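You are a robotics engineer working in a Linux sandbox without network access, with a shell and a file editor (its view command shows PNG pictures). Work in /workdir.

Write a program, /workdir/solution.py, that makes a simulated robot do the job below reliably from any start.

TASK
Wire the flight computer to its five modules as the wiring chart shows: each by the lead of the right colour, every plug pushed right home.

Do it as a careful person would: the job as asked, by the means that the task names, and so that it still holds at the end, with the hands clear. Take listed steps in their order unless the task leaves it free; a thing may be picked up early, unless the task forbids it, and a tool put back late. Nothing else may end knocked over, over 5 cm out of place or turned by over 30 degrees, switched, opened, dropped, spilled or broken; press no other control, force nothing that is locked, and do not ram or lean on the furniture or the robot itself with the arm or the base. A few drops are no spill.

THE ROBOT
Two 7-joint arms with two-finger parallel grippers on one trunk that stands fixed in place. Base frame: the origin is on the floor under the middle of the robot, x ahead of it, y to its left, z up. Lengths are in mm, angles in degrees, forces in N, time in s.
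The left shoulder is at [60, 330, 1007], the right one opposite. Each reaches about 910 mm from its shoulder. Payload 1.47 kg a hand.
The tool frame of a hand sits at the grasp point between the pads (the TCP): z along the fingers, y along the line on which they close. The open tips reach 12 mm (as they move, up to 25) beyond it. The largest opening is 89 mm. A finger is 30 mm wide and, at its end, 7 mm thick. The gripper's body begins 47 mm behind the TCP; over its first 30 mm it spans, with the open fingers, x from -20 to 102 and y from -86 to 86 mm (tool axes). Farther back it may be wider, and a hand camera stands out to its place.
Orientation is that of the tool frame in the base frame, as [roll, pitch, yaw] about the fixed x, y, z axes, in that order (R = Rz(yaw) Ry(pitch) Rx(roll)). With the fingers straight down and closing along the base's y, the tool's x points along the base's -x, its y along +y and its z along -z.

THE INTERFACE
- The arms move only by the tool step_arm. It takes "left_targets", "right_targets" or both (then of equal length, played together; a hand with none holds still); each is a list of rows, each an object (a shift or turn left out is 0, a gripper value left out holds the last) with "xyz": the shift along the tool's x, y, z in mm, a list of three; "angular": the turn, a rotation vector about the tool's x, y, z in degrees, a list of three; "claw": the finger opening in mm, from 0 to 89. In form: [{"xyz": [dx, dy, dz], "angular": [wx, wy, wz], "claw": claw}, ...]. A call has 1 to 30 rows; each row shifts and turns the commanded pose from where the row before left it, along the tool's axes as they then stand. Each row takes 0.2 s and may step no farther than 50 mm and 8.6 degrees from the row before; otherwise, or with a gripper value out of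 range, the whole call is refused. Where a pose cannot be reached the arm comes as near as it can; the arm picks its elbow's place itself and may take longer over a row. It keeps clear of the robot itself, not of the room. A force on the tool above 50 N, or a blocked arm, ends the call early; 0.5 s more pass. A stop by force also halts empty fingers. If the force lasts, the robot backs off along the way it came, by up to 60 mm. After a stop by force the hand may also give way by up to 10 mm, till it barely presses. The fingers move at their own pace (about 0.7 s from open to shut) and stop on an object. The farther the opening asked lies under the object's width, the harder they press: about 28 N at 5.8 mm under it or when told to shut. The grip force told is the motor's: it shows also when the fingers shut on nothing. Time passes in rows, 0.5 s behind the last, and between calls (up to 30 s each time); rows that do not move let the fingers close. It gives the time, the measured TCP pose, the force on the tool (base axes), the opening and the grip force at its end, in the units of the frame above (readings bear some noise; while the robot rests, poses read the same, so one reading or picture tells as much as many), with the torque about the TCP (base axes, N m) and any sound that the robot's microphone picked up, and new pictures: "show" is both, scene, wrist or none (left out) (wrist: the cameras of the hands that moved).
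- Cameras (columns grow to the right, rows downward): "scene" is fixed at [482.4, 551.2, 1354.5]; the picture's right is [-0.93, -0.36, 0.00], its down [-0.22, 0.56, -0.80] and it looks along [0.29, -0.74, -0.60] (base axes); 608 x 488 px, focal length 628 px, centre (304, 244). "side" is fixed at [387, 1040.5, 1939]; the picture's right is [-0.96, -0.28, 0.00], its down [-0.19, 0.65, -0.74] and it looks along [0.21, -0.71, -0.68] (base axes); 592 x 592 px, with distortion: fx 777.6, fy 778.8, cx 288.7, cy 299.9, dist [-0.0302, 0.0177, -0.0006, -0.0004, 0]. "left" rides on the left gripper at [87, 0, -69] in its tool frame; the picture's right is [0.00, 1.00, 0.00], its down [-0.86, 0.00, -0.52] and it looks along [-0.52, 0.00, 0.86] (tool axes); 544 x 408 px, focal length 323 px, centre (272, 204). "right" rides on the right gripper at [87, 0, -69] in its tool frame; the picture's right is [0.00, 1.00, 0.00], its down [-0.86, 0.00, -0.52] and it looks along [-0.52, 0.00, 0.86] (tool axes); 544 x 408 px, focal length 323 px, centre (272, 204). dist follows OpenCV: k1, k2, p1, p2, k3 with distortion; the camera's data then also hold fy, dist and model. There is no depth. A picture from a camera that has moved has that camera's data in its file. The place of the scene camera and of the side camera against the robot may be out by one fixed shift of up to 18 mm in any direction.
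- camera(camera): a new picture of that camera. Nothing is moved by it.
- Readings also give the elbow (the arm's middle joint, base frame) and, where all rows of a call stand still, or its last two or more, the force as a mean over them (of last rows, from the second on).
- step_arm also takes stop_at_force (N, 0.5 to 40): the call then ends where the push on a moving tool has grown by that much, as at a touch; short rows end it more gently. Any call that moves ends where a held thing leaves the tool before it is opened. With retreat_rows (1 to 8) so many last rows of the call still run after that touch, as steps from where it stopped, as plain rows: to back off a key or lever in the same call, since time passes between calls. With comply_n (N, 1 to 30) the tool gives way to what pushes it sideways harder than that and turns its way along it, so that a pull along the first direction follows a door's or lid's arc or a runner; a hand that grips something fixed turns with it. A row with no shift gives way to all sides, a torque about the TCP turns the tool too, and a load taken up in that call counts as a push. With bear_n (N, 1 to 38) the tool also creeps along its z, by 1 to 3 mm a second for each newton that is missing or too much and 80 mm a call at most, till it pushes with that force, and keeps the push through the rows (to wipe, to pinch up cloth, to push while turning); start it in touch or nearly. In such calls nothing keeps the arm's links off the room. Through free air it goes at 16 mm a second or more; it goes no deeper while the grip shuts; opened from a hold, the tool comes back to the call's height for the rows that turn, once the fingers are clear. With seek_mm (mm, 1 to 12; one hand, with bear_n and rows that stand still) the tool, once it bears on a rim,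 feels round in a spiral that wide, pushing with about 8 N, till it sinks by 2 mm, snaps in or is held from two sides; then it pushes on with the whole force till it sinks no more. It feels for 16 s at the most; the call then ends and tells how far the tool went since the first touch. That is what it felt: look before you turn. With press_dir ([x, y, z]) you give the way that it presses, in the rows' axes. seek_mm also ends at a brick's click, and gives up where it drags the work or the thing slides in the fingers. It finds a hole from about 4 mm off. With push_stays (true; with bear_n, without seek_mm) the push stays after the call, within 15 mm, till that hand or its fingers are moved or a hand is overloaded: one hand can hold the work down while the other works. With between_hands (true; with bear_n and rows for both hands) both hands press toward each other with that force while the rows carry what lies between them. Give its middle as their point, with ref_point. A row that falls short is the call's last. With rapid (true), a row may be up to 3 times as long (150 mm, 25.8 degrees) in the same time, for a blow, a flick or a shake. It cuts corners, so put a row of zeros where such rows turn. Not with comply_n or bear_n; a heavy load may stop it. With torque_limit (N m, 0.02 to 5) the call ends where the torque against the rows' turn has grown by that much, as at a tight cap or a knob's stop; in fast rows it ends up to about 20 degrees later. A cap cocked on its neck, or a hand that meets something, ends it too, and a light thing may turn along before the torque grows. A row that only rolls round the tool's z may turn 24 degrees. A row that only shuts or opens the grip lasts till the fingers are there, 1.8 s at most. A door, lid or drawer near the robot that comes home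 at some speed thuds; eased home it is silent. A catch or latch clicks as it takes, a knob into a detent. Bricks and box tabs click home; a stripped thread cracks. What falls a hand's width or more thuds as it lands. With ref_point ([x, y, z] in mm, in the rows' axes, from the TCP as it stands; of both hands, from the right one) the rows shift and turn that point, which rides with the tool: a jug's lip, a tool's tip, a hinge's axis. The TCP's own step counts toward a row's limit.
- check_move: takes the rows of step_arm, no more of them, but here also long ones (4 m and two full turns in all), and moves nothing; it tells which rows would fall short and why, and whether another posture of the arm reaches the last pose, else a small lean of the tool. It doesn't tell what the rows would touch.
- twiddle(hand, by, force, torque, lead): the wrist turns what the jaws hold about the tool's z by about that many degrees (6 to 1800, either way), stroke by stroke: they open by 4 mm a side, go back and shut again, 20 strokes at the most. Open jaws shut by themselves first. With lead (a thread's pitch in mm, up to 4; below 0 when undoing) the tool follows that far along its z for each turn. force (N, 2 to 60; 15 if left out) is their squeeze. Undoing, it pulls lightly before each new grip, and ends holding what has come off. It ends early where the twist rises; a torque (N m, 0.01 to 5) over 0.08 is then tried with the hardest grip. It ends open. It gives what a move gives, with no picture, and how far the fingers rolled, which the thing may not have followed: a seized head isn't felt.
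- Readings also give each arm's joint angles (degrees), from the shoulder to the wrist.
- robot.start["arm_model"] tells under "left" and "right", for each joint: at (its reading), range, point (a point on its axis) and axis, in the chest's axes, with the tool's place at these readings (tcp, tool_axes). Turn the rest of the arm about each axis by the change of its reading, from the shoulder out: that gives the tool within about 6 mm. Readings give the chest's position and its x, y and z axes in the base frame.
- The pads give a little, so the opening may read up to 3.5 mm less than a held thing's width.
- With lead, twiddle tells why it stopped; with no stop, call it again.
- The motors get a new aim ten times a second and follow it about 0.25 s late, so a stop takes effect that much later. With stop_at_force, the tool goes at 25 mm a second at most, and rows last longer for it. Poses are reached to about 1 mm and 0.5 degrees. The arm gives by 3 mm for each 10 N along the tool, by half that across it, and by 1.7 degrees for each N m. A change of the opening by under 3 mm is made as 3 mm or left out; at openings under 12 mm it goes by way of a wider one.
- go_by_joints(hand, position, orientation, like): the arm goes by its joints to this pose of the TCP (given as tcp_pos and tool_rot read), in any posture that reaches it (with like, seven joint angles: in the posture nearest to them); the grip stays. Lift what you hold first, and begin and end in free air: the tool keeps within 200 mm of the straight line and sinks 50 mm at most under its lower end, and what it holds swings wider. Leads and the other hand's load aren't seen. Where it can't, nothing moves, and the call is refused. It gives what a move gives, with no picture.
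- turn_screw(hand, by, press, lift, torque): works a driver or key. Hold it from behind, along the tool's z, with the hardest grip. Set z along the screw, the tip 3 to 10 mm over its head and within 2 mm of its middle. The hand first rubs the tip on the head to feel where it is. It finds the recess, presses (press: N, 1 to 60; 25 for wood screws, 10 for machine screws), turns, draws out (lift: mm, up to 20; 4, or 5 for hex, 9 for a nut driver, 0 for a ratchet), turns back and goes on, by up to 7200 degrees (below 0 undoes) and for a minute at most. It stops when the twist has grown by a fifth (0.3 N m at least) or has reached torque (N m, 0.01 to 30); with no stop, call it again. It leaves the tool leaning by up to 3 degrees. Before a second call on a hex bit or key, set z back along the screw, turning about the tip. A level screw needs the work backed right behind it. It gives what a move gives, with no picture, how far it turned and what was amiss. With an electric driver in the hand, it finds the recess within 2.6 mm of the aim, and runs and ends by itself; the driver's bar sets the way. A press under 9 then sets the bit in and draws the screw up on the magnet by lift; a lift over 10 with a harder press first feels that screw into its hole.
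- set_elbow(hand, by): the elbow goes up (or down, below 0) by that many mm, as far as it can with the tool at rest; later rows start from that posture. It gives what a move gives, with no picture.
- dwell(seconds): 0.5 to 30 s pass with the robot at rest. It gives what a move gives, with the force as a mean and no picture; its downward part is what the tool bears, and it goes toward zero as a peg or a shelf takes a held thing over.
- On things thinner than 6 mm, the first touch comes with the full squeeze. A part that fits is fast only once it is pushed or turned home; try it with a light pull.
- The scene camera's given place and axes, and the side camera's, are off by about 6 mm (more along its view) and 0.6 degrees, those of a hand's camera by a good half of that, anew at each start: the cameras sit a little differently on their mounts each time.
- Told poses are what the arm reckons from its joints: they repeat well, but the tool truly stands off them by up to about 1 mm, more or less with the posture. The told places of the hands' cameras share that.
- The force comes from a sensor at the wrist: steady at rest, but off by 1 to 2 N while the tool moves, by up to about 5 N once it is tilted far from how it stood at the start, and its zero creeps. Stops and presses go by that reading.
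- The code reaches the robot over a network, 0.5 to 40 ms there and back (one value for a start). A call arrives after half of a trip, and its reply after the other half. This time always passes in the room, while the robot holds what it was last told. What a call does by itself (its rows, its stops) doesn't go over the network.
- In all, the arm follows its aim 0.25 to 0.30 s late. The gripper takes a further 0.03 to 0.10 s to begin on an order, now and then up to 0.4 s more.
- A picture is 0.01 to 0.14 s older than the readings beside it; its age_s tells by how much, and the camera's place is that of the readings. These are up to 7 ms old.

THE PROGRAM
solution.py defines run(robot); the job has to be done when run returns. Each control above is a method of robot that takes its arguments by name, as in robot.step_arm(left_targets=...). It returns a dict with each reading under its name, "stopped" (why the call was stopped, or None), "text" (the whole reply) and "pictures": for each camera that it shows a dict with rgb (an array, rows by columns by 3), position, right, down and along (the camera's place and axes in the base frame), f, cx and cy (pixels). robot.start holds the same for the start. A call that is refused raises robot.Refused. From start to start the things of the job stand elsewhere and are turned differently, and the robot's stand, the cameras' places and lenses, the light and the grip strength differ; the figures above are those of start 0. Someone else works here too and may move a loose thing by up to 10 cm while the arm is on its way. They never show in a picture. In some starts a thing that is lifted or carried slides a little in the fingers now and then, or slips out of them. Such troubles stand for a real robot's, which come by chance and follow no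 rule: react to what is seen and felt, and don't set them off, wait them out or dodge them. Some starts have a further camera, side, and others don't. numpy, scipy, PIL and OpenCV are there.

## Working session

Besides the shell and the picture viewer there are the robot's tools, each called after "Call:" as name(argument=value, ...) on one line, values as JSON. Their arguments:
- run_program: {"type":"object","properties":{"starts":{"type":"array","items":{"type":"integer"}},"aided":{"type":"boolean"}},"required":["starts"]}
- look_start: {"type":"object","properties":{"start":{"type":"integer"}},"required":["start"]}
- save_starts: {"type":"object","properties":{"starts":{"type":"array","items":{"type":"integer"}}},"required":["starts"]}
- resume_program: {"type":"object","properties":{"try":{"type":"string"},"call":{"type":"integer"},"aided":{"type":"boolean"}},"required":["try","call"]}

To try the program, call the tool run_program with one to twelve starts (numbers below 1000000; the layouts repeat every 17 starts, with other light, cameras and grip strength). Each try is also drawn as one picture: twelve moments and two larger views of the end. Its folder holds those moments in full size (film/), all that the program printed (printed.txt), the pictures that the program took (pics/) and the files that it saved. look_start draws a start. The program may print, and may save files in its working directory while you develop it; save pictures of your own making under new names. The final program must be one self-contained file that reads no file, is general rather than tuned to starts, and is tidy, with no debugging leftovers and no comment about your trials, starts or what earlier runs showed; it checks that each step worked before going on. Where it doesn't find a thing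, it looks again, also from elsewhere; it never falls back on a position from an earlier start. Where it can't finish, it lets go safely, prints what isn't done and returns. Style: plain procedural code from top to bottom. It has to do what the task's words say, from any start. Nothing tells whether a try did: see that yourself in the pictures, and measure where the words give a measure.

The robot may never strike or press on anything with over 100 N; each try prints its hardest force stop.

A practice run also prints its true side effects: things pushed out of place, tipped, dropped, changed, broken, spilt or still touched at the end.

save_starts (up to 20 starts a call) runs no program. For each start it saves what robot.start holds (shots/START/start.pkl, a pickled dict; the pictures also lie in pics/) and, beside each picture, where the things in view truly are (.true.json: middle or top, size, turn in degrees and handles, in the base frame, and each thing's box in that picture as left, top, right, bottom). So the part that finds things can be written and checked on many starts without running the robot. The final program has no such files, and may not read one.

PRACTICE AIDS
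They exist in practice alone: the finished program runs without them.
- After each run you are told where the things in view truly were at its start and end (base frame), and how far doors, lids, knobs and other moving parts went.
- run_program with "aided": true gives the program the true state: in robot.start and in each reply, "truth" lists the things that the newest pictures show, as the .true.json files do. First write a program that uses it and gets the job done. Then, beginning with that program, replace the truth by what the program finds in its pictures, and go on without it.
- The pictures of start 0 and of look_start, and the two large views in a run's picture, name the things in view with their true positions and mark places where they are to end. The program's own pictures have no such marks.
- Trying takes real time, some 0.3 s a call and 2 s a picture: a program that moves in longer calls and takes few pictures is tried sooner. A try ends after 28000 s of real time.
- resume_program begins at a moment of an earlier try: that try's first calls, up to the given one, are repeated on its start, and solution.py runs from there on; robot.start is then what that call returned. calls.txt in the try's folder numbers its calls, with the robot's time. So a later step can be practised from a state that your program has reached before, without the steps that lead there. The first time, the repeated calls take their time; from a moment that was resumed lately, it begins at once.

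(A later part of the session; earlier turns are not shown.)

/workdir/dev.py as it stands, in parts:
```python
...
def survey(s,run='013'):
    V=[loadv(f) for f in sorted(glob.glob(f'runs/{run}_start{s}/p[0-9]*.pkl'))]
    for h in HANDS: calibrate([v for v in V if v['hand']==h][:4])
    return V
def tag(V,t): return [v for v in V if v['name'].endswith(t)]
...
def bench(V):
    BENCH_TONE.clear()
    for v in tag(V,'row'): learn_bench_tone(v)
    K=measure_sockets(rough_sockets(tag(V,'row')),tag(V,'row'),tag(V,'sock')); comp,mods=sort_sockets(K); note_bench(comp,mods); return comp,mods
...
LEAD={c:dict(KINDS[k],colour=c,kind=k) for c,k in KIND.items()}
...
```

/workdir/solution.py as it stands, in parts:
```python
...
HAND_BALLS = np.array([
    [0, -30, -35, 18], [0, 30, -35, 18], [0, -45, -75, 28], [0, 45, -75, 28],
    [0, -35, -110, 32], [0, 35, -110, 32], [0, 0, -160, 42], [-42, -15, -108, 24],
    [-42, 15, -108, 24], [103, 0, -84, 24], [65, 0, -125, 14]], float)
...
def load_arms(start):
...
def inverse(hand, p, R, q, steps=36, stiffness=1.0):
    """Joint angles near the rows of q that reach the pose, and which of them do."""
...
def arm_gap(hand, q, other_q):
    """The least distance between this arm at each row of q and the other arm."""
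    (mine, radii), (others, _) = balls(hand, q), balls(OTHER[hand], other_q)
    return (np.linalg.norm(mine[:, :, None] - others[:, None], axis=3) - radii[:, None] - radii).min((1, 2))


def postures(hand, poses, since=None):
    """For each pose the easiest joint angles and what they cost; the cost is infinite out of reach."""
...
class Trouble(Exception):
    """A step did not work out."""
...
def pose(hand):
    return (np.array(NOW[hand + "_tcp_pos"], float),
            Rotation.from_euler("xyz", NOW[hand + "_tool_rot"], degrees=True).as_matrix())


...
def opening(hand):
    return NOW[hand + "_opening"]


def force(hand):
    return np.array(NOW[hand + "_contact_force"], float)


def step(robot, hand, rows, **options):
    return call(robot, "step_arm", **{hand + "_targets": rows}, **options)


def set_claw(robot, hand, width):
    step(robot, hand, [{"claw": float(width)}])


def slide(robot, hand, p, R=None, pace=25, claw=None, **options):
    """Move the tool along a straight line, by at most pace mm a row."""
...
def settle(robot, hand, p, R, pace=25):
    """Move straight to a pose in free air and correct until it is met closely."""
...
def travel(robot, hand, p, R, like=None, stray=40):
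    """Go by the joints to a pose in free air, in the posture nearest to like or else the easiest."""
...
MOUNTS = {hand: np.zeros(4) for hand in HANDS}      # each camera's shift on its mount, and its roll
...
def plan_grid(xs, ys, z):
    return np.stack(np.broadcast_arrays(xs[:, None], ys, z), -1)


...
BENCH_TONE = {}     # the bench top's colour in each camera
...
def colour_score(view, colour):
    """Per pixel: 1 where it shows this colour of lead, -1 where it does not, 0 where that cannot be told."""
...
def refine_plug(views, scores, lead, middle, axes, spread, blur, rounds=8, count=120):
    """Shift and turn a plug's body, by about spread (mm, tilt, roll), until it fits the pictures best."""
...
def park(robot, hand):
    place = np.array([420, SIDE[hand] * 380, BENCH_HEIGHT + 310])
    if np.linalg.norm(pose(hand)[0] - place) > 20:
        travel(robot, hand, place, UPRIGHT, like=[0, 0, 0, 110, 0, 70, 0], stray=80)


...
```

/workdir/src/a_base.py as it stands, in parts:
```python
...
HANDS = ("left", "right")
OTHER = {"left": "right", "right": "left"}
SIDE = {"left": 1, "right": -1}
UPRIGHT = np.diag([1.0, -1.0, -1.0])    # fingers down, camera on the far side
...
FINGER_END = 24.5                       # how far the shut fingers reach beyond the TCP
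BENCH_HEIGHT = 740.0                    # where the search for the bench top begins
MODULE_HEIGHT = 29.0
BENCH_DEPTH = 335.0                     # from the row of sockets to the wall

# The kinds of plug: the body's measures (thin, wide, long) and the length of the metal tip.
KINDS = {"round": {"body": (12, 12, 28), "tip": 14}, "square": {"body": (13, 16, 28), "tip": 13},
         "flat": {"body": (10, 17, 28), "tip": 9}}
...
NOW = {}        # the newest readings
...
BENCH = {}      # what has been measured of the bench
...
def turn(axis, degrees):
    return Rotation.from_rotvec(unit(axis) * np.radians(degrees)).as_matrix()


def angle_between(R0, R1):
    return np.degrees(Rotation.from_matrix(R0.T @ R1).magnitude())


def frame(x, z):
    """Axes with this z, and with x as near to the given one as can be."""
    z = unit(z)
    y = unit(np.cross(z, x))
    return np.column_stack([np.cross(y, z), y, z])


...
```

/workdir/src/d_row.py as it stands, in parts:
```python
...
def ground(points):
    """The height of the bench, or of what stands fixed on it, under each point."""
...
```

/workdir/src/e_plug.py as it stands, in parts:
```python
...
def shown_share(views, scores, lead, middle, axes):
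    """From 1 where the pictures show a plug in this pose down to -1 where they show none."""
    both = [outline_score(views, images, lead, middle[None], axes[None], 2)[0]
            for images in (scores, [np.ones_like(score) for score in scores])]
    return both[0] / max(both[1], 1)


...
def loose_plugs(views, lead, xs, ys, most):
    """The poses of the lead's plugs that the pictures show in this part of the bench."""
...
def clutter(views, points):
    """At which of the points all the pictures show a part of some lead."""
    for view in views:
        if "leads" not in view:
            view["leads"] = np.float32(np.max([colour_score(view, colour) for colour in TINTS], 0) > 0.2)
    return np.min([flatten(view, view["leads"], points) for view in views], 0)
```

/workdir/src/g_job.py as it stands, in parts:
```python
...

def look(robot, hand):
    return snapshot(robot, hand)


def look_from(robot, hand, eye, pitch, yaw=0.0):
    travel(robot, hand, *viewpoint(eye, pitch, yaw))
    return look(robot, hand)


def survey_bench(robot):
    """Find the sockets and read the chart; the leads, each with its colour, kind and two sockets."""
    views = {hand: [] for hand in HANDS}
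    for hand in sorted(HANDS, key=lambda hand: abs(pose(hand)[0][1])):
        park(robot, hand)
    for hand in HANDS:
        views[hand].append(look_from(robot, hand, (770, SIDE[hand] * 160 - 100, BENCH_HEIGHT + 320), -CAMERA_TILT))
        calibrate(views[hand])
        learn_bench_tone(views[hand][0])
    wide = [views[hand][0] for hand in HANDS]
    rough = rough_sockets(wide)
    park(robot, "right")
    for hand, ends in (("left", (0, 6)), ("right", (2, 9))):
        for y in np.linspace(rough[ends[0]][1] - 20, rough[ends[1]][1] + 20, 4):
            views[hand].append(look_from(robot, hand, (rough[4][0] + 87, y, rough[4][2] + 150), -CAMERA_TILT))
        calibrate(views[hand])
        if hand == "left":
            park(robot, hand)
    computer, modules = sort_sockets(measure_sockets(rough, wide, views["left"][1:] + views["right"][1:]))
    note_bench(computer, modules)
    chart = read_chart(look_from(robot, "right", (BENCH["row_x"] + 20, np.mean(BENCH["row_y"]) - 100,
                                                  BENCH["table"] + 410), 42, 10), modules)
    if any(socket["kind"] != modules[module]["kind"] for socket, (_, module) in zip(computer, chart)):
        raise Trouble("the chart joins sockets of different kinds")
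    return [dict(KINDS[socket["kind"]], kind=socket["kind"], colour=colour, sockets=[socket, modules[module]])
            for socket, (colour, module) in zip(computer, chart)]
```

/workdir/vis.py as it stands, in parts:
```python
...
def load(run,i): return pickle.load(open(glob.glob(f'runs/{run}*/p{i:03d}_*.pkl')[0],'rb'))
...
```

View /workdir/v/a.png

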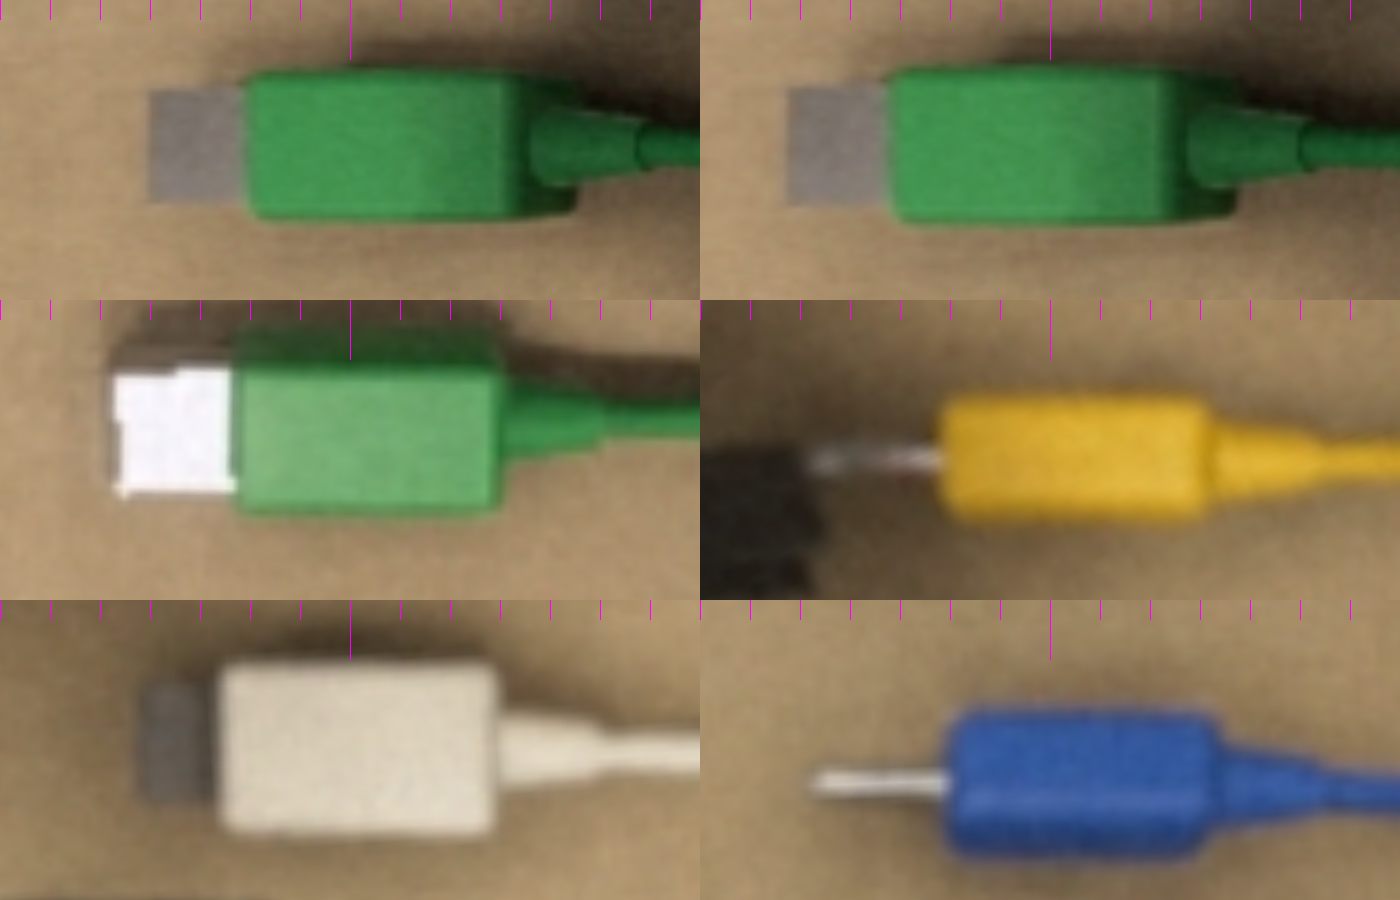

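```bash
cd /workdir && sed -i 's/, 28), "tip"/, 27), "tip"/g' src/a_base.py && cat > src/f_hands.py <<'E'


# ---------------------------------------------------------------- gripping

# A grip is three numbers: how far the fingers' middle lies behind the middle of the plug's body,
# how far the hand leans towards the cord, and how far the TCP stays short of the plug's axis.
GRIPS = {"front": (-19.5, 0.0, 14.0), "rear": (15.5, 26.0, 14.0)}
PICKS = [("front", -19.5, 0), ("front", -18.5, -12), ("front", -19.5, 12),
         ("rear", 14.5, 0), ("rear", 15.5, -12), ("rear", 14.5, 12), ("rear", 15.5, 26),
         ("middle", 0, 0), ("middle", 6, -30), ("middle", -6, 30)]
HELD = {}       # the hand that holds a plug, the end that it holds, its grip and the width across it


def grip_pose(plug, grip):
    """The tool pose for a grip that comes in along the x axis of the plug's pose."""
    (middle, axes), (behind, lean, depth) = plug, grip
    R = frame(axes[:, 2], axes @ turn(Y, lean) @ X)
    return middle + behind * axes[:, 2] - depth * R[:, 2], R


def gripped_plug(tool, grip):
    behind, lean, depth = grip
    axes = tool[1] @ turn(Y, lean) @ frame(Z, X)
    return tool[0] + depth * tool[1][:, 2] - behind * axes[:, 2], axes


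def backed_off(tool, distance):
    return tool[0] - distance * tool[1][:, 2], tool[1]


def finger_points(tool, sides, backs):
    """Points across both fingers, so far from the middle line and so far back from their ends."""
    local = [[(x, side * y, FINGER_END - back) for x in range(-15, 16, 3) for y in sides for side in (-1, 1)]
             for back in backs]
    return tool[0] + np.array(local) @ tool[1].T


def headroom(tool, gap):
    """How far the hand, opened to this gap, stays above the bench and what is fixed on it."""
    rim = HAND_BALLS[:, None, :3] + HAND_BALLS[:, None, 3:] * np.vstack([np.eye(3), -np.eye(3)])
    points = np.vstack([*finger_points(tool, (4, gap / 2 + 7), (0, 15)), *(tool[0] + rim @ tool[1].T)])
    return (points[:, 2] - ground(points)).min()


def park(robot, hand):
    place = np.array([420, SIDE[hand] * 380, BENCH_HEIGHT + 310])
    if np.linalg.norm(pose(hand)[0] - place) > 20:
        travel(robot, hand, place, UPRIGHT, like=[0, 0, 0, 110, 0, 70, 0], stray=80)


def advance(robot, hand, tool):
    """Move the last stretch onto a plug, ready to stop at a touch."""
    if slide(robot, hand, *tool, stop_at_force=12)["stopped"]:
        raise Trouble(f"the {hand} hand met something on its way to the plug")
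    settle(robot, hand, *tool)


def let_go(robot, hand, lead):
    set_claw(robot, hand, lead["body"][1] + 13)
    if HELD.get("hand") == hand:
        HELD.clear()
    slide(robot, hand, *backed_off(pose(hand), 70))


def check_hold(lead):
    """Make sure that the fingers are still shut on the plug's body, and note across which side."""
    width = opening(HELD["hand"])
    if width < 7:
        HELD.clear()
        raise Trouble("the plug is not in the fingers")
    if min(abs(width - side) for side in lead["body"][:2]) > 1.2:
        raise Trouble(f"the plug sits askew in the fingers, {width} mm across")
    HELD["wide"] = width > np.mean(lead["body"][:2]) and lead["kind"] != "round"


def passes_needed(hand, end, lean, wide, pluggers):
    """The quarter turns round the plug from hand to hand that lead to a grip for plugging in; None if none do."""
    if end == "front" and OTHER[hand] in pluggers:
        return [1 if wide is not False else 2]
    if end == "rear" and hand in pluggers:
        return [2, 1] if wide else [] if lean == GRIPS["rear"][1] else [1, 1]
    return None


def socket_poses(socket):
    """For each hand that can reach this socket: its pose on the seated plug, its posture and what that costs."""
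    pluggers = {}
    for hand in HANDS:
        tool = grip_pose((socket.get(hand, socket["at"]) + 13.5 * Z, BENCH["axes"]), GRIPS["rear"])
        q, cost = postures(hand, [tool], PARKED)
        if np.isfinite(cost[0]) and inverse(hand, tool[0] + (-30, 0, 65), tool[1], q, 14)[1][0]:
            pluggers[hand] = tool, q[0], cost[0]
    if not pluggers:
        raise Trouble("the socket is out of reach")
    return pluggers


def choose_pick(plugs, views, lead, pluggers, tried):
    """The best way to take one of these plugs: hand, end, grip, the plug's pose for that grip, posture."""
    gap, options = lead["body"][1] + 13, []
    for (middle, axes), (end, behind, lean), swing in itertools.product(plugs, PICKS, (0, -9, 9, *range(30, 331, 30))):
        plug = middle, frame(-Z + 0.05 * X, axes[:, 2]) @ turn(Z, swing)
        tool = grip_pose(plug, (behind, lean, 14))
        if tool[1][2, 2] > -0.25:
            continue
        depth = next((d for d in np.arange(14, 24.1, 0.5) if headroom(backed_off(tool, d - 14), gap) > 1.2), None)
        if depth is None:
            continue
        tool = backed_off(tool, depth - 14)
        askew = abs((np.degrees(np.arctan2(*(axes.T @ plug[1][:, 0])[1::-1])) + 45) % 90 - 45)
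        blocked = clutter(views, finger_points(tool, np.arange(lead["body"][1] / 2 + 3, gap / 2 + 8, 2),
                                               range(3, 70, 6))).mean(1).max()
        cost = 300 * blocked + 6 * max(depth - 20.5, 0) + 0.4 * askew + 15 * (1 + tool[1][2, 2]) + 0.2 * abs(lean)
        for hand in HANDS:
            passes = passes_needed(hand, end, lean, lead["kind"] != "round" or None, pluggers)
            work = 150 if passes is None else 25 * sum(passes) + 0.3 * pluggers[OTHER[hand] if end == "front" else hand][2]
            again = sum(np.linalg.norm(middle - place) < 10 and how == end for place, how in tried)
            if passes is not None or end == "middle":
                options.append((cost + work + 60 * again, hand, end, (behind, lean, depth), plug, tool))
    best, best_cost = None, np.inf
    for hand in HANDS:
        mine = sorted((option for option in options if option[1] == hand), key=lambda option: option[0])[:80]
        qs, efforts = postures(hand, [option[5] for option in mine], PARKED) if mine else ([], [])
        for (cost, *choice, tool), q, effort in zip(mine, qs, efforts):
            if cost + 0.3 * effort < best_cost and inverse(hand, *backed_off(tool, 60), q, 14)[1][0]:
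                best, best_cost = (*choice, q), cost + 0.3 * effort
    if best is None:
        raise Trouble("the plug cannot be reached")
    print(f'   choice {best[0]} {best[1]} {best[2]} cost {best_cost:.0f} way {best[3][1][:, 0].round(2).tolist()} q {best[4].round()}')  #DBG
    return best


def pick_up(robot, lead, views, choice):
    """Take the plug, after one more look at it from close by."""
    hand, end, grip, plug, q = choice
    park(robot, OTHER[hand])
    set_claw(robot, hand, lead["body"][1] + 13)
    travel(robot, hand, *backed_off(grip_pose(plug, grip), 60), like=q)
    views = views + [snapshot(robot, hand)]
    scores = [colour_score(view, lead["colour"]) for view in views]
    middle, axes, _ = refine_plug(views + views[-1:], scores + scores[-1:], lead, *plug, (1, 3, 25), 0.9)
    print(f'   relook {middle - plug[0]} share {shown_share(views[-1:], scores[-1:], lead, middle, axes):.2f}')  #DBG
    if shown_share(views[-1:], scores[-1:], lead, middle, axes) < 0.3:
        raise Trouble("the plug is no longer where it was")
    tool = grip_pose((middle, frame(plug[1][:, 0], axes[:, 2])), grip)
    rise = next(d for d in np.arange(-1.5, 200, 0.25) if headroom(backed_off(tool, d), opening(hand)) > 1.2)
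    if rise > 4:
        raise Trouble("there is no room for the fingers")
    advance(robot, hand, backed_off(tool, rise))
    set_claw(robot, hand, 0)
    HELD.update(hand=hand, end=end, grip=(*grip[:2], grip[2] + rise))
    print(f'   shut {opening(hand)} F {force(hand)}')  #DBG
    slide(robot, hand, pose(hand)[0] + 80 * Z - 10 * tool[1][:, 2])
    check_hold(lead)


def plan_pass(lead, quarters, socket):
    """Where the plug is held out: the giver's and the taker's pose and posture."""
    giver, taker, grip = HELD["hand"], OTHER[HELD["hand"]], GRIPS["rear" if HELD["end"] == "front" else "front"]
    now, options = gripped_plug(pose(giver), HELD["grip"])[0], []
    for x, y, rise, swing in itertools.product((10, 70), range(-220, 170, 55), (30, 60), (0, 45, 90)):
        middle = np.array([BENCH["row_x"] + x, y, BENCH["top"] + 135])
        axes = turn(Y, -rise) @ frame(-Z, X) @ turn(Z, -SIDE[giver] * swing)
        slack = min([CORD - np.linalg.norm(middle + 25 * axes[:, 2] - done["at"] - 40 * Z) for done in lead["done"]]
                    + [99])
        if slack > 0 and (quarters == 1 or swing == 90):
            detour = np.linalg.norm(middle - now) + np.linalg.norm(middle - socket["at"])
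            options.append((grip_pose((middle, axes), HELD["grip"]), detour / 12 - x / 6,
                            grip_pose((middle, axes @ turn(Z, SIDE[giver] * 90 * quarters)), grip)))
    gives, costs, takes = zip(*options)
    (give_q, give_cost), (take_q, take_cost) = postures(giver, gives), postures(taker, takes)
    costs = costs + give_cost + take_cost + np.maximum(-arm_gap(giver, give_q, take_q), 0) * 3
    best = costs.argmin()
    if not np.isfinite(costs[best]):
        raise Trouble("there is no place to pass the plug")
    print(f'   pass {quarters} from {giver} at {gives[best][0]} cost {costs[best]:.0f} q {give_q[best].round()} {take_q[best].round()}')  #DBG
    return gives[best], give_q[best], takes[best], take_q[best]


def pass_plug(robot, lead, quarters, socket):
    """Let the other hand take the plug by its free end, from a quarter or a half turn further round."""
    giver, taker, end = HELD["hand"], OTHER[HELD["hand"]], "rear" if HELD["end"] == "front" else "front"
    give, give_q, take, take_q = plan_pass(lead, quarters, socket)
    travel(robot, giver, *give, like=give_q, stray=30)
    check_hold(lead)
    off = pose(giver)[1] @ give[1].T
    take = pose(giver)[0] + off @ (take[0] - give[0]), off @ take[1]
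    set_claw(robot, taker, lead["body"][1] + 18)
    travel(robot, taker, *backed_off(take, 70), like=take_q)
    snapshot(robot, taker)  #DBG
    advance(robot, taker, take)
    set_claw(robot, taker, 0)
    print(f'   taken {opening(taker)} {opening(giver)} F {force(taker)}')  #DBG
    if opening(taker) < 7:
        raise Trouble("the other hand missed the plug")
    HELD.update(hand=taker, end=end, grip=GRIPS[end])
    let_go(robot, giver, lead)
    park(robot, giver)
    check_hold(lead)


def plug_in(robot, lead, socket, pluggers):
    """Feel the held plug into the socket and push it home."""
    hand = HELD["hand"]
    (seat, R), q, _ = pluggers[hand]
    start = seat + (lead["tip"] + 4) * Z
    travel(robot, hand, start + (-30, 0, 45), R, like=q, stray=30)
    slide(robot, hand, start + 15 * Z, R)
    check_hold(lead)
    advance(robot, hand, (start, R))
    snapshot(robot, hand)  #DBG
    t0 = NOW['time']  #DBG
    reply = step(robot, hand, [{}] * 3, bear_n=25, seek_mm=4, press_dir=(R.T @ -Z).tolist())
    print(f"   insert {hand} snap {'snap' in reply['text']} {NOW['time'] - t0:.1f}s end {pose(hand)[0] - seat} turned {angle_between(pose(hand)[1], R):.1f} open {opening(hand)} F {force(hand)}", [l[-22:] for l in reply['text'].split('\n') if 'went' in l], reply['stopped'])  #DBG
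    if "snap" not in reply["text"]:
        slide(robot, hand, pose(hand)[0] + 45 * Z)
        raise Trouble("the plug did not snap in")
    lead["done"].append(socket)
    BENCH["boxes"].append((lead["colour"], socket["at"] + 20 * Z, np.array([24, 20, 42])))
    let_go(robot, hand, lead)
    park(robot, hand)


def lay_down(robot, lead):
    """Put the held plug down on a free part of the bench."""
    hand = HELD["hand"]
    spots = plan_grid(BENCH["row_x"] + np.array([85.0, 110]), np.arange(-300.0, 200, 20), BENCH["table"] + 5)
    spots = spots.reshape(-1, 3)
    near = plan_grid(np.arange(-36.0, 37, 3), np.arange(-27.0, 28, 3), 0).reshape(-1, 3)
    crowded = np.max([clutter([view], spots[:, None] + near).mean(1) for view in BENCH["views"]], 0)
    qs, efforts = postures(hand, [(spot + 25 * Z, UPRIGHT) for spot in spots])
    costs = 500 * crowded + 0.3 * efforts + np.linalg.norm(spots - pose(hand)[0], axis=1) / 10
    for done in lead["done"]:
        costs += np.maximum(np.linalg.norm(spots - done["at"], axis=1) + 60 - CORD, 0) * 10
    spot, q = spots[costs.argmin()], qs[costs.argmin()]
    slide(robot, hand, pose(hand)[0] + max(BENCH["top"] + 110 - pose(hand)[0][2], 0) * Z)
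    travel(robot, hand, spot + 110 * Z, UPRIGHT, like=q, stray=30)
    slide(robot, hand, spot + 50 * Z)
    slide(robot, hand, spot + 24 * Z, stop_at_force=4)
    let_go(robot, hand, lead)


def clear_hands(robot, lead):
    """Whatever the hands were at: lay down what they hold, and park them."""
    for hand in sorted(HANDS, key=lambda hand: hand == HELD.get("hand")):
        try:
            if hand == HELD.get("hand"):
                lay_down(robot, lead)
            elif pose(hand)[0][0] > BENCH["row_x"] - 120:
                let_go(robot, hand, lead)
            park(robot, hand)
        except Trouble as trouble:
            print(f"clearing the hands: {trouble}")
            let_go(robot, hand, lead)
E
python - <<'E'
s=open('/workdir/src/g_job.py').read()
s=s.replace('''def look(robot, hand):
    return snapshot(robot, hand)


''','').replace("return look(robot, hand)","return snapshot(robot, hand)")
s=s.replace("sockets=[socket, modules[module]])","sockets=[socket, modules[module]], done=[])")
s+='''

def look_over_bench(robot):
    """Pictures of the whole bench from above."""
    BENCH["views"] = []
    for hand in HANDS:
        set_claw(robot, hand, 89)
        eye = BENCH["row_x"] + 90, np.mean(BENCH["row_y"]) + SIDE[hand] * 150, BENCH["table"] + 390
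        BENCH["views"].append(look_from(robot, hand, eye, 0))
        park(robot, hand)
    return BENCH["views"]


def find_plugs(robot, lead):
    """The poses of the lead's loose plugs, and the close pictures that show them."""
    plugs = loose_plugs(look_over_bench(robot), lead, np.arange(*BENCH["x"], 3), np.arange(*BENCH["y"], 3),
                        2 - len(lead["done"]))
    if not plugs:
        raise Trouble("no loose plug is in sight")
    near = np.mean([middle for middle, _ in plugs if np.linalg.norm(middle - plugs[0][0]) < 80], 0)
    hand = "left" if near[1] > -60 else "right"
    views = [look_from(robot, hand, (near[0] - 25, near[1] + offset, BENCH["table"] + 275), 0) for offset in (-90, 90)]
    plugs = loose_plugs(views, lead, near[0] + np.arange(-60, 61, 2.5), near[1] + np.arange(-70, 71, 2.5), len(plugs))
    if not plugs:
        raise Trouble("the plug does not show from close by")
    for m, A in plugs: print(f'   seen {m} tail {A[:, 2].round(2).tolist()} thin {A[:, 0].round(2).tolist()}', truth_error(lead, m, A))  #DBG
    return plugs, views


def connect(robot, lead, socket, tried):
    """Bring one loose plug of the lead into this socket."""
    pluggers = socket_poses(socket)
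    plugs, views = find_plugs(robot, lead)
    choice = choose_pick(plugs, views, lead, pluggers, tried)
    tried.append((choice[3][0], choice[1]))
    pick_up(robot, lead, views, choice)
    while True:
        passes = passes_needed(HELD["hand"], HELD["end"], HELD["grip"][1],
                               None if lead["kind"] == "round" else bool(HELD["wide"]), pluggers)
        if passes is None:
            raise Trouble("the plug has to be laid down for a better grip")
        if not passes:
            return plug_in(robot, lead, socket, pluggers)
        pass_plug(robot, lead, passes[0], socket)


def run(robot):
    NOW.update(robot.start)
    load_arms(robot.start)
    leads = survey_bench(robot)
    park(robot, "right")
    for lead in sorted(leads, key=lambda lead: ["green", "blue", "yellow", "white", "red"].index(lead["colour"])):
        for socket in lead["sockets"]:
            tried = []
            for _ in range(3):
                print(f"{NOW['time']:.0f}s call {CALLS[0]} pic {_N[0]} {lead['colour']} -> {socket['at']}")  #DBG
                try:
                    connect(robot, lead, socket, tried)
                    break
                except Trouble as trouble:
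                    print(f"{lead['colour']} lead: {trouble}")
                    clear_hands(robot, lead)
    look_over_bench(robot)
'''
open('/workdir/src/g_job.py','w').write(s)
s=open('/workdir/src/a_base.py').read()
s=s.replace('''BENCH_DEPTH = 335.0                     # from the row of sockets to the wall
''','''BENCH_DEPTH = 335.0                     # from the row of sockets to the wall
CORD = 285.0                            # how far apart a lead's ends may be brought
PARKED = np.array([0.0, 0, 0, 110, 0, 70, 0])       # an arm's joints, roughly, while it waits
''')
open('/workdir/src/a_base.py','w').write(s)
s=open('/workdir/src/f_hands.py').read()
s=s.replace("like=[0, 0, 0, 110, 0, 70, 0]","like=PARKED")
open('/workdir/src/f_hands.py','w').write(s)
E
cat > src/x_dev.py <<'E'


import pickle, builtins
_N=[0]; _snapshot=snapshot; CALLS=[0]; _call=call; TRUTH=[]
def call(robot,control,**a):
    r=_call(robot,control,**a); CALLS[0]+=1
    heard=[l for l in r['text'].split('\n') if l.startswith('heard')]
    if heard and 'snap' not in heard[0]: print('   !!',CALLS[0],heard)
    if r['stopped']: print('   !! stopped',CALLS[0],control,r['stopped'][:110])
    return r
def snapshot(robot,hand):
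    v=_snapshot(robot,hand); d=dict(v); d['S']={k:w for k,w in NOW.items() if k not in('text','arm_model')}; d['mounts']=dict(MOUNTS)
    d['ctx']=dict(BENCH={k:(list(w) if k=='boxes' else w) for k,w in BENCH.items() if k!='views'},BENCH_TONE=dict(BENCH_TONE),HELD=dict(HELD)); d['call']=CALLS[0]
    pickle.dump(d,open(f'p{_N[0]:03d}_{hand}.pkl','wb')); _N[0]+=1
    TRUTH[:]=NOW.get('truth',[])
    return v
def truth_error(lead,m,A):
    T=[t for t in TRUTH if t['name']==lead['colour']+' plug']
    if not T: return ''
    t=min(T,key=lambda t:np.linalg.norm(t['centre']-m)); tip={'red':10}.get(lead['colour'],lead['tip'])
    e=m-t['centre']-A[:,2]*(tip+13.5-(tip+38)/2)
    return f"err {e} tilt {t.get('tilt')} yaw {t.get('yaw')} z {t.get('foot_top_z')}"
_log=open('log.txt','w')
def print(*a):
    builtins.print(*a,file=_log,flush=True)
    if not str(a[0]).startswith('  ') and 's call' not in str(a[0]): builtins.print(str(a[0])[:90])
np.set_printoptions(precision=1,suppress=True,linewidth=200)
E
cat > build.sh <<'E'
#!/bin/bash
cd /workdir
if [ $# -eq 0 ]; then cat src/[a-w]_*.py | grep -v '#DBG' > solution.py
else cat src/[a-w]_*.py $(for f in "$@"; do echo src/x_$f.py; done) > solution.py; fi
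python -m pyflakes solution.py 2>/dev/null | head; true
E
cat > t15.py <<'E'
exec(open('dev.py').read())
st=pickle.load(open('shots/0/start.pkl','rb')); load_arms(st); NOW.update(st)
# check gripped_plug inverse
pl=(np.array([1.,2,3]),turn((1,2,3),50)); g=(15,26,14); t=grip_pose(pl,g); b=gripped_plug(t,g); print(b[0],angle_between(b[1],pl[1]), t[1][:,2]@pl[1][:,2])
V=survey(14); comp,mods=bench(V); W=tag(V,'top')
for k in comp+list(mods.values()): print(k['at'],{h:round(p[2]) for h,p in socket_poses(k).items()})
for c,l in LEAD.items():
    P=loose_plugs(W,l,np.arange(*BENCH['x'],3),np.arange(*BENCH['y'],3),2)
    P=[(np.array([*m[:2],BENCH['table']+l['body'][0]/2]),frame(Z,A[:,2]*(1,1,0))) for m,A in P]
    t0=time.time(); print(c,[m for m,A in P]); choose_pick(P,W,l,socket_poses(comp[2]),[]); print(round(time.time()-t0,2))
E
python t15.py
```

```text
[1. 2. 3.] 4.358382084556868e-15 -0.4383711467890774
[584.3 -52.5 769.8] {'left': 30, 'right': 25}
[584.2 -93.5 769.8] {'left': 31, 'right': 24}
[ 584.2 -134.4  769.8] {'left': 30, 'right': 25}
[ 583.7 -175.5  769.1] {'left': 31, 'right': 28}
[ 583.8 -216.6  769.1] {'left': 33, 'right': 30}
[585.   95.3 770.5] {'left': 30, 'right': 36}
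[584.1  20.6 769.8] {'left': 26, 'right': 26}
[ 584.  -289.6  769.1] {'left': 39, 'right': 33}
[ 584.  -364.8  769.1] {'right': 33}
[ 583.9 -439.5  769.1] {'right': 30}
white [array([726.9,  52.5, 745.6]), array([706.7, 106.3, 745.6])]
   choice left front (-19.5, 0, np.float64(21.5)) cost 45 way [0.01, -0.02, -1.0] q [21. 53. -1. 72.  2. 55. 38.]
0.6
green [array([ 724.7, -154. ,  747.1]), array([ 697.1, -202.9,  747.1])]
   choice right front (-19.5, 0, np.float64(20.0)) cost 38 way [0.01, 0.02, -1.0] q [14. 45. -3. 86.  4. 48. 39.]
0.6
red [array([ 713.2, -440.5,  746.6]), array([ 695.2, -387.9,  746.6])]
   choice right front (-19.5, 0, np.float64(20.5)) cost 37 way [0.01, -0.02, -1.0] q [ -7.  43.   2.  90.  -3.  47. -23.]
0.6
blue [array([ 782.1, -227. ,  746.6]), array([ 786.8, -283.3,  746.6])]
   choice right front (-19.5, 0, np.float64(20.0)) cost 39 way [0.0, -0.0, -1.0] q [ 4. 66.  0. 48. -0. 66.  2.]
0.59
yellow [array([726.5, -16. , 746.6]), array([702.8, -66.8, 746.6])]
   choice right front (-19.5, 0, np.float64(20.5)) cost 43 way [0.01, 0.02, -1.0] q [25. 55. -2. 67.  3. 57. 47.]
0.62
```

```bash
cd /workdir && ./build.sh dev
```

```text
(no output)
```

Call:
run_program(starts=[0], aided=true)

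```text
start 0: the program ran to its end; ended at 798 s after 579 calls; force stops 0; side effects: none; picture: runs/017_start0/film.png
truly, at the start (base frame, mm): white lead middle [793.0, 135.0, 744.0]; white plug middle [681.0, 156.0, 745.0], turned -87.0 degrees; white plug middle [690.0, 100.0, 745.0], turned -86.0 degrees; yellow lead middle [818.0, 47.0, 744.0]; yellow plug middle [708.0, 41.0, 746.0], turned -71.0 degrees; yellow plug middle [719.0, -15.0, 746.0], turned -72.0 degrees; green lead middle [805.0, -101.0, 743.0]; green plug middle [695.0, -71.0, 746.0], turned -91.0 degrees; green plug middle [694.0, -127.0, 746.0], turned -91.0 degrees; blue lead middle [845.0, -226.0, 743.0]; blue plug middle [742.0, -180.0, 746.0], turned -87.0 degrees; blue plug middle [745.0, -236.0, 746.0], turned -87.0 degrees; red lead middle [841.0, -380.0, 743.0]; red plug middle [758.0, -355.0, 746.0], turned -117.0 degrees; red plug middle [732.0, -405.0, 746.0], turned -117.0 degrees; red tape gun middle [464.0, 349.0, 769.0], turned 2.0 degrees
truly, at the end (base frame, mm): white lead middle [721.0, 28.0, 744.0]; white plug middle [687.0, 141.0, 745.0], turned -149.0 degrees; white plug middle [658.0, 106.0, 745.0], turned -160.0 degrees; yellow lead middle [653.0, -12.0, 766.0]; yellow plug middle [583.0, -44.0, 781.0], turned 180.0 degrees; yellow plug middle [628.0, -107.0, 749.0], turned -38.0 degrees; green lead middle [620.0, -256.0, 847.0]; green plug middle [583.0, -126.0, 782.0], turned 0.0 degrees; green plug middle [583.0, -390.0, 781.0], turned 1.0 degrees; blue lead middle [586.0, -51.0, 814.0]; blue plug middle [583.0, -3.0, 781.0], turned -1.0 degrees; blue plug middle [658.0, -124.0, 751.0], turned -177.0 degrees; red lead middle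 [568.0, 49.0, 810.0]; red plug middle [583.0, 145.0, 783.0], turned -179.0 degrees; red plug middle [582.0, -86.0, 785.0], turned 2.0 degrees; red tape gun middle [464.0, 349.0, 769.0], turned 2.0 degrees
green lead: the plug is no longer where it was
blue lead: the plug is no longer where it was
blue lead: the plug is no longer where it was
blue lead: the plug is no longer where it was
yellow lead: the plug is no longer where it was
yellow lead: no loose plug is in sight
yellow lead: no loose plug is in sight
white lead: the plug is no longer where it was
white lead: the plug is no longer where it was
white lead: the plug is no longer where it was
white lead: the plug is no longer where it was
white lead: the plug is no longer where it was
white lead: the plug is no longer where it was
```

```bash
cd /workdir && cut -c1-200 runs/017_start0/log.txt | grep -v "pass [12] from" | head -120
```

```text
42s call 31 pic 11 green -> [ 583.2 -126.2  769. ]
   seen [697.3 -71.6 745.7] tail [1.0, -0.01, -0.03] thin [-0.01, -1.0, -0.05] err [ 1.3 -0.6 -0.3] tilt 90 yaw -91.0 z [740.0, 753.0]
   seen [ 696.6 -127.2  745.8] tail [1.0, -0.01, -0.04] thin [-0.01, -1.0, 0.04] err [ 1.6 -0.1 -0.1] tilt 90 yaw -91.0 z [740.0, 753.0]
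   choice right front (-19.5, 0, np.float64(20.0)) cost 47 way [-0.03, 0.0, -1.0] q [22. 55.  1. 67. -0. 59. 23.]
   relook [-0.4 -0.2 -0.7] share 0.94
   shut 15.5 F [ 0.  -0.1  0.2]
   taken 13.3 15.5 F [-0.7 -0.6  0.7]
   !! stopped 78 step_arm stopped in row 3 (left hand): it sank and bears again, or is held from two sides; the commanded pose is now th
   insert left snap True 3.5s end [-0.5 -0.6 -0.2] turned 2.3 open 13.3 F [-1.4  0.  -0.4] ['ch: [-0.6, -0.5, -9.8]'] stopped in row 3 (left hand): it sank and bears again, or is held from two sides; 
112s call 82 pic 18 green -> [ 583.  -390.2  769. ]
   seen [ 669.8 -131.1  748.5] tail [-0.33, 0.94, 0.04] thin [0.94, 0.33, 0.04] err [-0.9  3.   0.5] tilt 90 yaw 39.0 z [740.0, 756.0]
   choice right rear (14.5, 0, np.float64(18.5)) cost 90 way [0.03, 0.05, -1.0] q [ 18.  45.   1.  86.   2.  46. -93.]
   relook [-0.4  0.2  0.1] share -0.15
green lead: the plug is no longer where it was
137s call 102 pic 23 green -> [ 583.  -390.2  769. ]
   seen [ 669.8 -130.9  747.1] tail [-0.33, 0.94, 0.05] thin [0.94, 0.33, 0.05] err [-0.9  3.1 -1. ] tilt 90 yaw 39.0 z [740.0, 756.0]
   choice right rear (14.5, 0, np.float64(20.0)) cost 150 way [0.03, 0.07, -1.0] q [ 18.  45.   1.  86.   3.  46. -93.]
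   relook [-0.4  0.2  0.1] share 0.65
   shut 13.3 F [ 0.2 -0.2  0.3]
   taken 16.3 13.3 F [-0.1 -0.9 -0.4]
   taken 13.3 15.5 F [ 2.3 -1.3  0.2]
   !! stopped 158 step_arm stopped in row 3 (right hand): it sank and bears again, or is held from two sides; the commanded pose is now t
   insert right snap True 3.3s end [-1.6  0.4  3.6] turned 2.3 open 12.9 F [ 1.6  1.4 -0.3] ['ch: [-1.3, -0.2, -9.8]'] stopped in row 3 (right hand): it sank and bears again, or is held from two sides
224s call 162 pic 31 blue -> [583.1  -3.4 769. ]
   seen [ 744.6 -179.5  744.9] tail [1.0, 0.06, -0.02] thin [0.01, 0.06, 1.0] err [ 1.1  0.5 -1. ] tilt 90 yaw -87.0 z [740.0, 752.0]
   seen [ 748.1 -235.2  744.7] tail [1.0, 0.06, -0.0] thin [0.01, -0.05, 1.0] err [ 1.6  0.7 -1.3] tilt 90 yaw -87.0 z [740.0, 752.0]
   choice right front (-19.5, 0, np.float64(21.0)) cost 40 way [-0.02, -0.0, -1.0] q [12. 58.  1. 62. -1. 61. 10.]
   relook [ 0.1 -0.3 -0.9] share 0.92
   shut 11.8 F [ 0.  -0.1  0.4]
   taken 11.8 11.8 F [-0.1  0.2  0. ]
   !! stopped 206 step_arm stopped in row 3 (left hand): it sank and bears again, or is held from two sides; the commanded pose is now th
   insert left snap True 3.6s end [-1.9  0.2 -0.1] turned 2.3 open 11.8 F [-1.1 -0.5 -0.5] ['h: [-1.5, -0.1, -13.5]'] stopped in row 3 (left hand): it sank and bears again, or is held from two sides; 
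293s call 210 pic 38 blue -> [583.2  69.4 769. ]
   seen [ 703.5 -140.8  745.1] tail [-0.46, 0.88, 0.05] thin [-0.02, -0.07, 1.0] err [-0.8  1.8 -2. ] tilt 86 yaw 28.0 z [739.0, 755.0]
   choice right front (-19.5, 0, np.float64(23.5)) cost 56 way [0.01, 0.07, -1.0] q [  12.   53.    2.   72.    2.   54. -105.]
   relook [-0.2 -0.3 -0.1] share -0.03
blue lead: the plug is no longer where it was
320s call 230 pic 43 blue -> [583.2  69.4 769. ]
   seen [ 703.8 -140.8  744.4] tail [-0.46, 0.88, 0.05] thin [-0.02, -0.07, 1.0] err [-0.5  1.8 -2.7] tilt 86 yaw 28.0 z [739.0, 755.0]
   choice right rear (14.5, 0, np.float64(22.5)) cost 77 way [0.02, 0.07, -1.0] q [  15.   51.    2.   75.    2.   52. -102.]
   relook [-0.3 -0.2 -0.1] share -0.03
blue lead: the plug is no longer where it was
347s call 250 pic 48 blue -> [583.2  69.4 769. ]
   seen [ 703.3 -140.9  746. ] tail [-0.46, 0.88, 0.07] thin [-0.02, -0.09, 1.0] err [-1.   1.8 -1.1] tilt 86 yaw 28.0 z [739.0, 755.0]
   choice right front (-19.5, 0, np.float64(23.0)) cost 113 way [0.01, 0.08, -1.0] q [  12.   53.    3.   72.    3.   54. -106.]
   relook [ 0.  -0.1 -0.8] share -0.03
blue lead: the plug is no longer where it was
373s call 270 pic 53 yellow -> [583.2 -44.4 769. ]
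   seen [711.6  41.5 744.5] tail [0.94, 0.33, 0.05] thin [0.07, -0.34, 0.94] err [ 2.2 -0.  -1.6] tilt 89 yaw -71.0 z [740.0, 753.0]
   choice left front (-19.5, 0, np.float64(23.5)) cost 75 way [0.05, 0.0, -1.0] q [27. 58. -3. 63.  1. 57. 44.]
   relook [-0.3  0.3 -0.2] share 0.91
   shut 12.6 F [ 0.1  0.2 -0.2]
   taken 11.8 11.8 F [-0.6  0.2  0.4]
   !! stopped 313 step_arm stopped in row 3 (right hand): it sank and bears again, or is held from two sides; the commanded pose is now t
   insert right snap True 4.5s end [-1.6  1.3  1.5] turned 4.6 open 11.8 F [ 1.3  0.4 -0.7] ['ch: [-3.2, 0.4, -10.5]'] stopped in row 3 (right hand): it sank and bears again, or is held from two sides
441s call 317 pic 60 yellow -> [ 583.5 -240.   769. ]
   seen [ 629.8 -104.   747.7] tail [0.58, 0.81, 0.0] thin [-0.04, 0.03, 1.0] err [ 1.9  1.8 -1.3] tilt 93 yaw -37.0 z [741.0, 757.0]
   choice right rear (14.5, 0, np.float64(23.0)) cost 130 way [0.04, -0.02, -1.0] q [ 17.  43.   8.  89. -10.  47. -26.]
   relook [ 0.1  0.6 -3.2] share -0.10
yellow lead: the plug is no longer where it was
466s call 337 pic 65 yellow -> [ 583.5 -240.   769. ]
yellow lead: no loose plug is in sight
478s call 346 pic 67 yellow -> [ 583.5 -240.   769. ]
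yellow lead: no loose plug is in sight
489s call 355 pic 69 white -> [ 583.5 -167.1  769. ]
   seen [687.5 141.9 743.3] tail [0.51, -0.86, 0.04] thin [-0.13, -0.03, 0.99] err [ 1.   0.  -1.7] tilt 90 yaw -149.0 z [740.0, 750.0]
   seen [658.3 106.9 743.6] tail [0.34, -0.94, 0.07] thin [-0.79, -0.25, 0.56] err [ 0.6 -0.1 -1.3] tilt 90 yaw -160.0 z [740.0, 750.0]
   choice left rear (14.5, 0, np.float64(23.5)) cost 108 way [0.06, -0.01, -1.0] q [ 12.  50.   8.  78.  -9.  49. -37.]
   relook [-0.7 -0.   1.4] share -0.03
white lead: the plug is no longer where it was
515s call 375 pic 74 white -> [ 583.5 -167.1  769. ]
   seen [687.5 142.  743.4] tail [0.51, -0.86, 0.02] thin [-0.13, -0.05, 0.99] err [ 1.   0.1 -1.5] tilt 90 yaw -149.0 z [740.0, 750.0]
   seen [658.3 106.9 743.6] tail [0.35, -0.94, 0.07] thin [-0.79, -0.25, 0.55] err [ 0.7 -0.  -1.4] tilt 90 yaw -160.0 z [740.0, 750.0]
   choice left front (-19.5, 0, np.float64(24.0)) cost 61 way [0.05, 0.01, -1.0] q [  9.  45.   8.  86.  -9.  47. -38.]
   relook [-0.6 -0.1  0.8] share -0.03
white lead: the plug is no longer where it was
542s call 395 pic 79 white -> [ 583.5 -167.1  769. ]
   seen [687.3 141.9 743.8] tail [0.51, -0.86, 0.03] thin [-0.12, -0.04, 0.99] err [ 0.8  0.1 -1.2] tilt 90 yaw -149.0 z [740.0, 750.0]
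   seen [658.1 107.  743.7] tail [0.34, -0.94, 0.07] thin [-0.79, -0.25, 0.56] err [ 0.4  0.  -1.2] tilt 90 yaw -160.0 z [740.0, 750.0]
   choice left front (-19.5, 0, np.float64(24.0)) cost 120 way [0.05, -0.0, -1.0] q [  9.  45.   8.  87.  -9.  46. -38.]
   relook [-0.6  0.1  0.3] share -0.01
white lead: the plug is no longer where it was
570s call 415 pic 84 white -> [ 582.9 -315.2  769. ]
   seen [687.4 142.  743.9] tail [0.51, -0.86, 0.02] thin [-0.13, -0.05, 0.99] err [ 0.9  0.2 -1.1] tilt 90 yaw -149.0 z [740.0, 750.0]
   seen [658.3 106.9 744.2] tail [0.35, -0.94, 0.06] thin [-0.78, -0.26, 0.57] err [ 0.6 -0.  -0.7] tilt 90 yaw -160.0 z [740.0, 750.0]
   choice left front (-19.5, 0, np.float64(24.0)) cost 62 way [0.05, 0.0, -1.0] q [  9.  45.   8.  86.  -9.  47. -38.]
   relook [-0.6 -0.1  0.6] share -0.02
white lead: the plug is no longer where it was
594s call 435 pic 89 white -> [ 582.9 -315.2  769. ]
   seen [687.3 141.9 743.8] tail [0.52, -0.85, 0.03] thin [-0.11, -0.03, 0.99] err [ 0.8  0.  -1.2] tilt 90 yaw -149.0 z [740.0, 750.0]
   seen [658.2 106.9 744. ] tail [0.34, -0.94, 0.06] thin [-0.79, -0.25, 0.56] err [ 0.5 -0.1 -0.9] tilt 90 yaw -160.0 z [740.0, 750.0]
   choice left rear (14.5, 0, np.float64(23.0)) cost 114 way [0.05, -0.0, -1.0] q [ 12.  50.   8.  78.  -9.  50. -36.]
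   relook [-0.6  0.2  1. ] share -0.02
white lead: the plug is no longer where it was
622s call 455 pic 94 white -> [ 582.9 -315.2  769. ]
   seen [687.4 141.9 744.2] tail [0.51, -0.86, 0.03] thin [-0.12, -0.04, 0.99] err [ 0.9  0.  -0.7] tilt 90 yaw -149.0 z [740.0, 750.0]
   seen [658.3 106.7 744.5] tail [0.35, -0.94, 0.06] thin [-0.79, -0.25, 0.56] err [ 0.6 -0.2 -0.4] tilt 90 yaw -160.0 z [740.0, 750.0]
   choice left front (-19.5, 0, np.float64(23.5)) cost 119 way [0.05, -0.0, -1.0] q [  9.  45.   8.  86.  -9.  46. -38.]
   relook [-0.4 -0.2  0.5] share -0.01
white lead: the plug is no longer where it was
652s call 475 pic 99 red -> [583.2 -85.2 769. ]
   seen [ 758.2 -354.8  744. ] tail [0.89, -0.46, 0.02] thin [-0.03, -0.02, 1.0] err [ 0.6  0.  -2. ] tilt 90 yaw -117.0 z [740.0, 752.0]
   seen [ 732.9 -404.8  744.2] tail [0.89, -0.45, 0.0] thin [-0.03, -0.04, 1.0] err [ 1.4 -0.  -1.8] tilt 90 yaw -117.0 z [740.0, 752.0]
   choice right front (-19.5, 0, np.float64(22.5)) cost 51 way [0.01, 0.02, -1.0] q [-4. 50. -3. 76.  4. 53. 18.]
   relook [-0.4 -0.3 -0.8] share 0.94
   shut 11.8 F [-0.2 -0.2  0. ]
   taken 11.8 11.8 F [-1.2 -1.6  1.4]
   !! stopped 517 step_arm stopped in row 3 (left hand): it sank and bears again, or is held from two sides; the commanded pose is now th
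   insert left snap True 6.8s end [-0.9 -0.2  1.9] turned 2.8 open 11.8 F [-1.6  0.2  1.4] ['uch: [-1.0, 0.0, -7.2]'] stopped in row 3 (left hand): it sank and bears again, or is held from two sides; 
720s call 521 pic 106 red -> [583.3 144.4 769. ]
   seen [675.8 -96.1 745.8] tail [-0.94, 0.33, 0.11] thin [0.1, -0.05, 0.99] err [-0.6  0.1 -1.2] tilt 87 yaw -109.0 z [739.0, 754.0]
   choice right front (-19.5, 12, np.float64(24.0)) cost 65 way [-0.1, 0.05, -0.99] q [  18.   50.    4.   78.   -8.   47. -135.]
   relook [-0.  -0.1 -1.2] share 0.92
   shut 11.8 F [-0.1  0.1  0.1]
   taken 12.6 11.8 F [ 0.3 -2.  -0.1]
   !! stopped 566 step_arm stopped in row 3 (left hand): it sank and bears again, or is held from two sides; the commanded pose is now th
   insert left snap True 3.7s end [-2.   0.5  0. ] turned 1.9 open 11.8 F [-0.3 -0.6 -1. ] ['uch: [-1.8, 1.1, -9.3]'] stopped in row 3 (left hand): it sank and bears again, or is held from two sides; 
```

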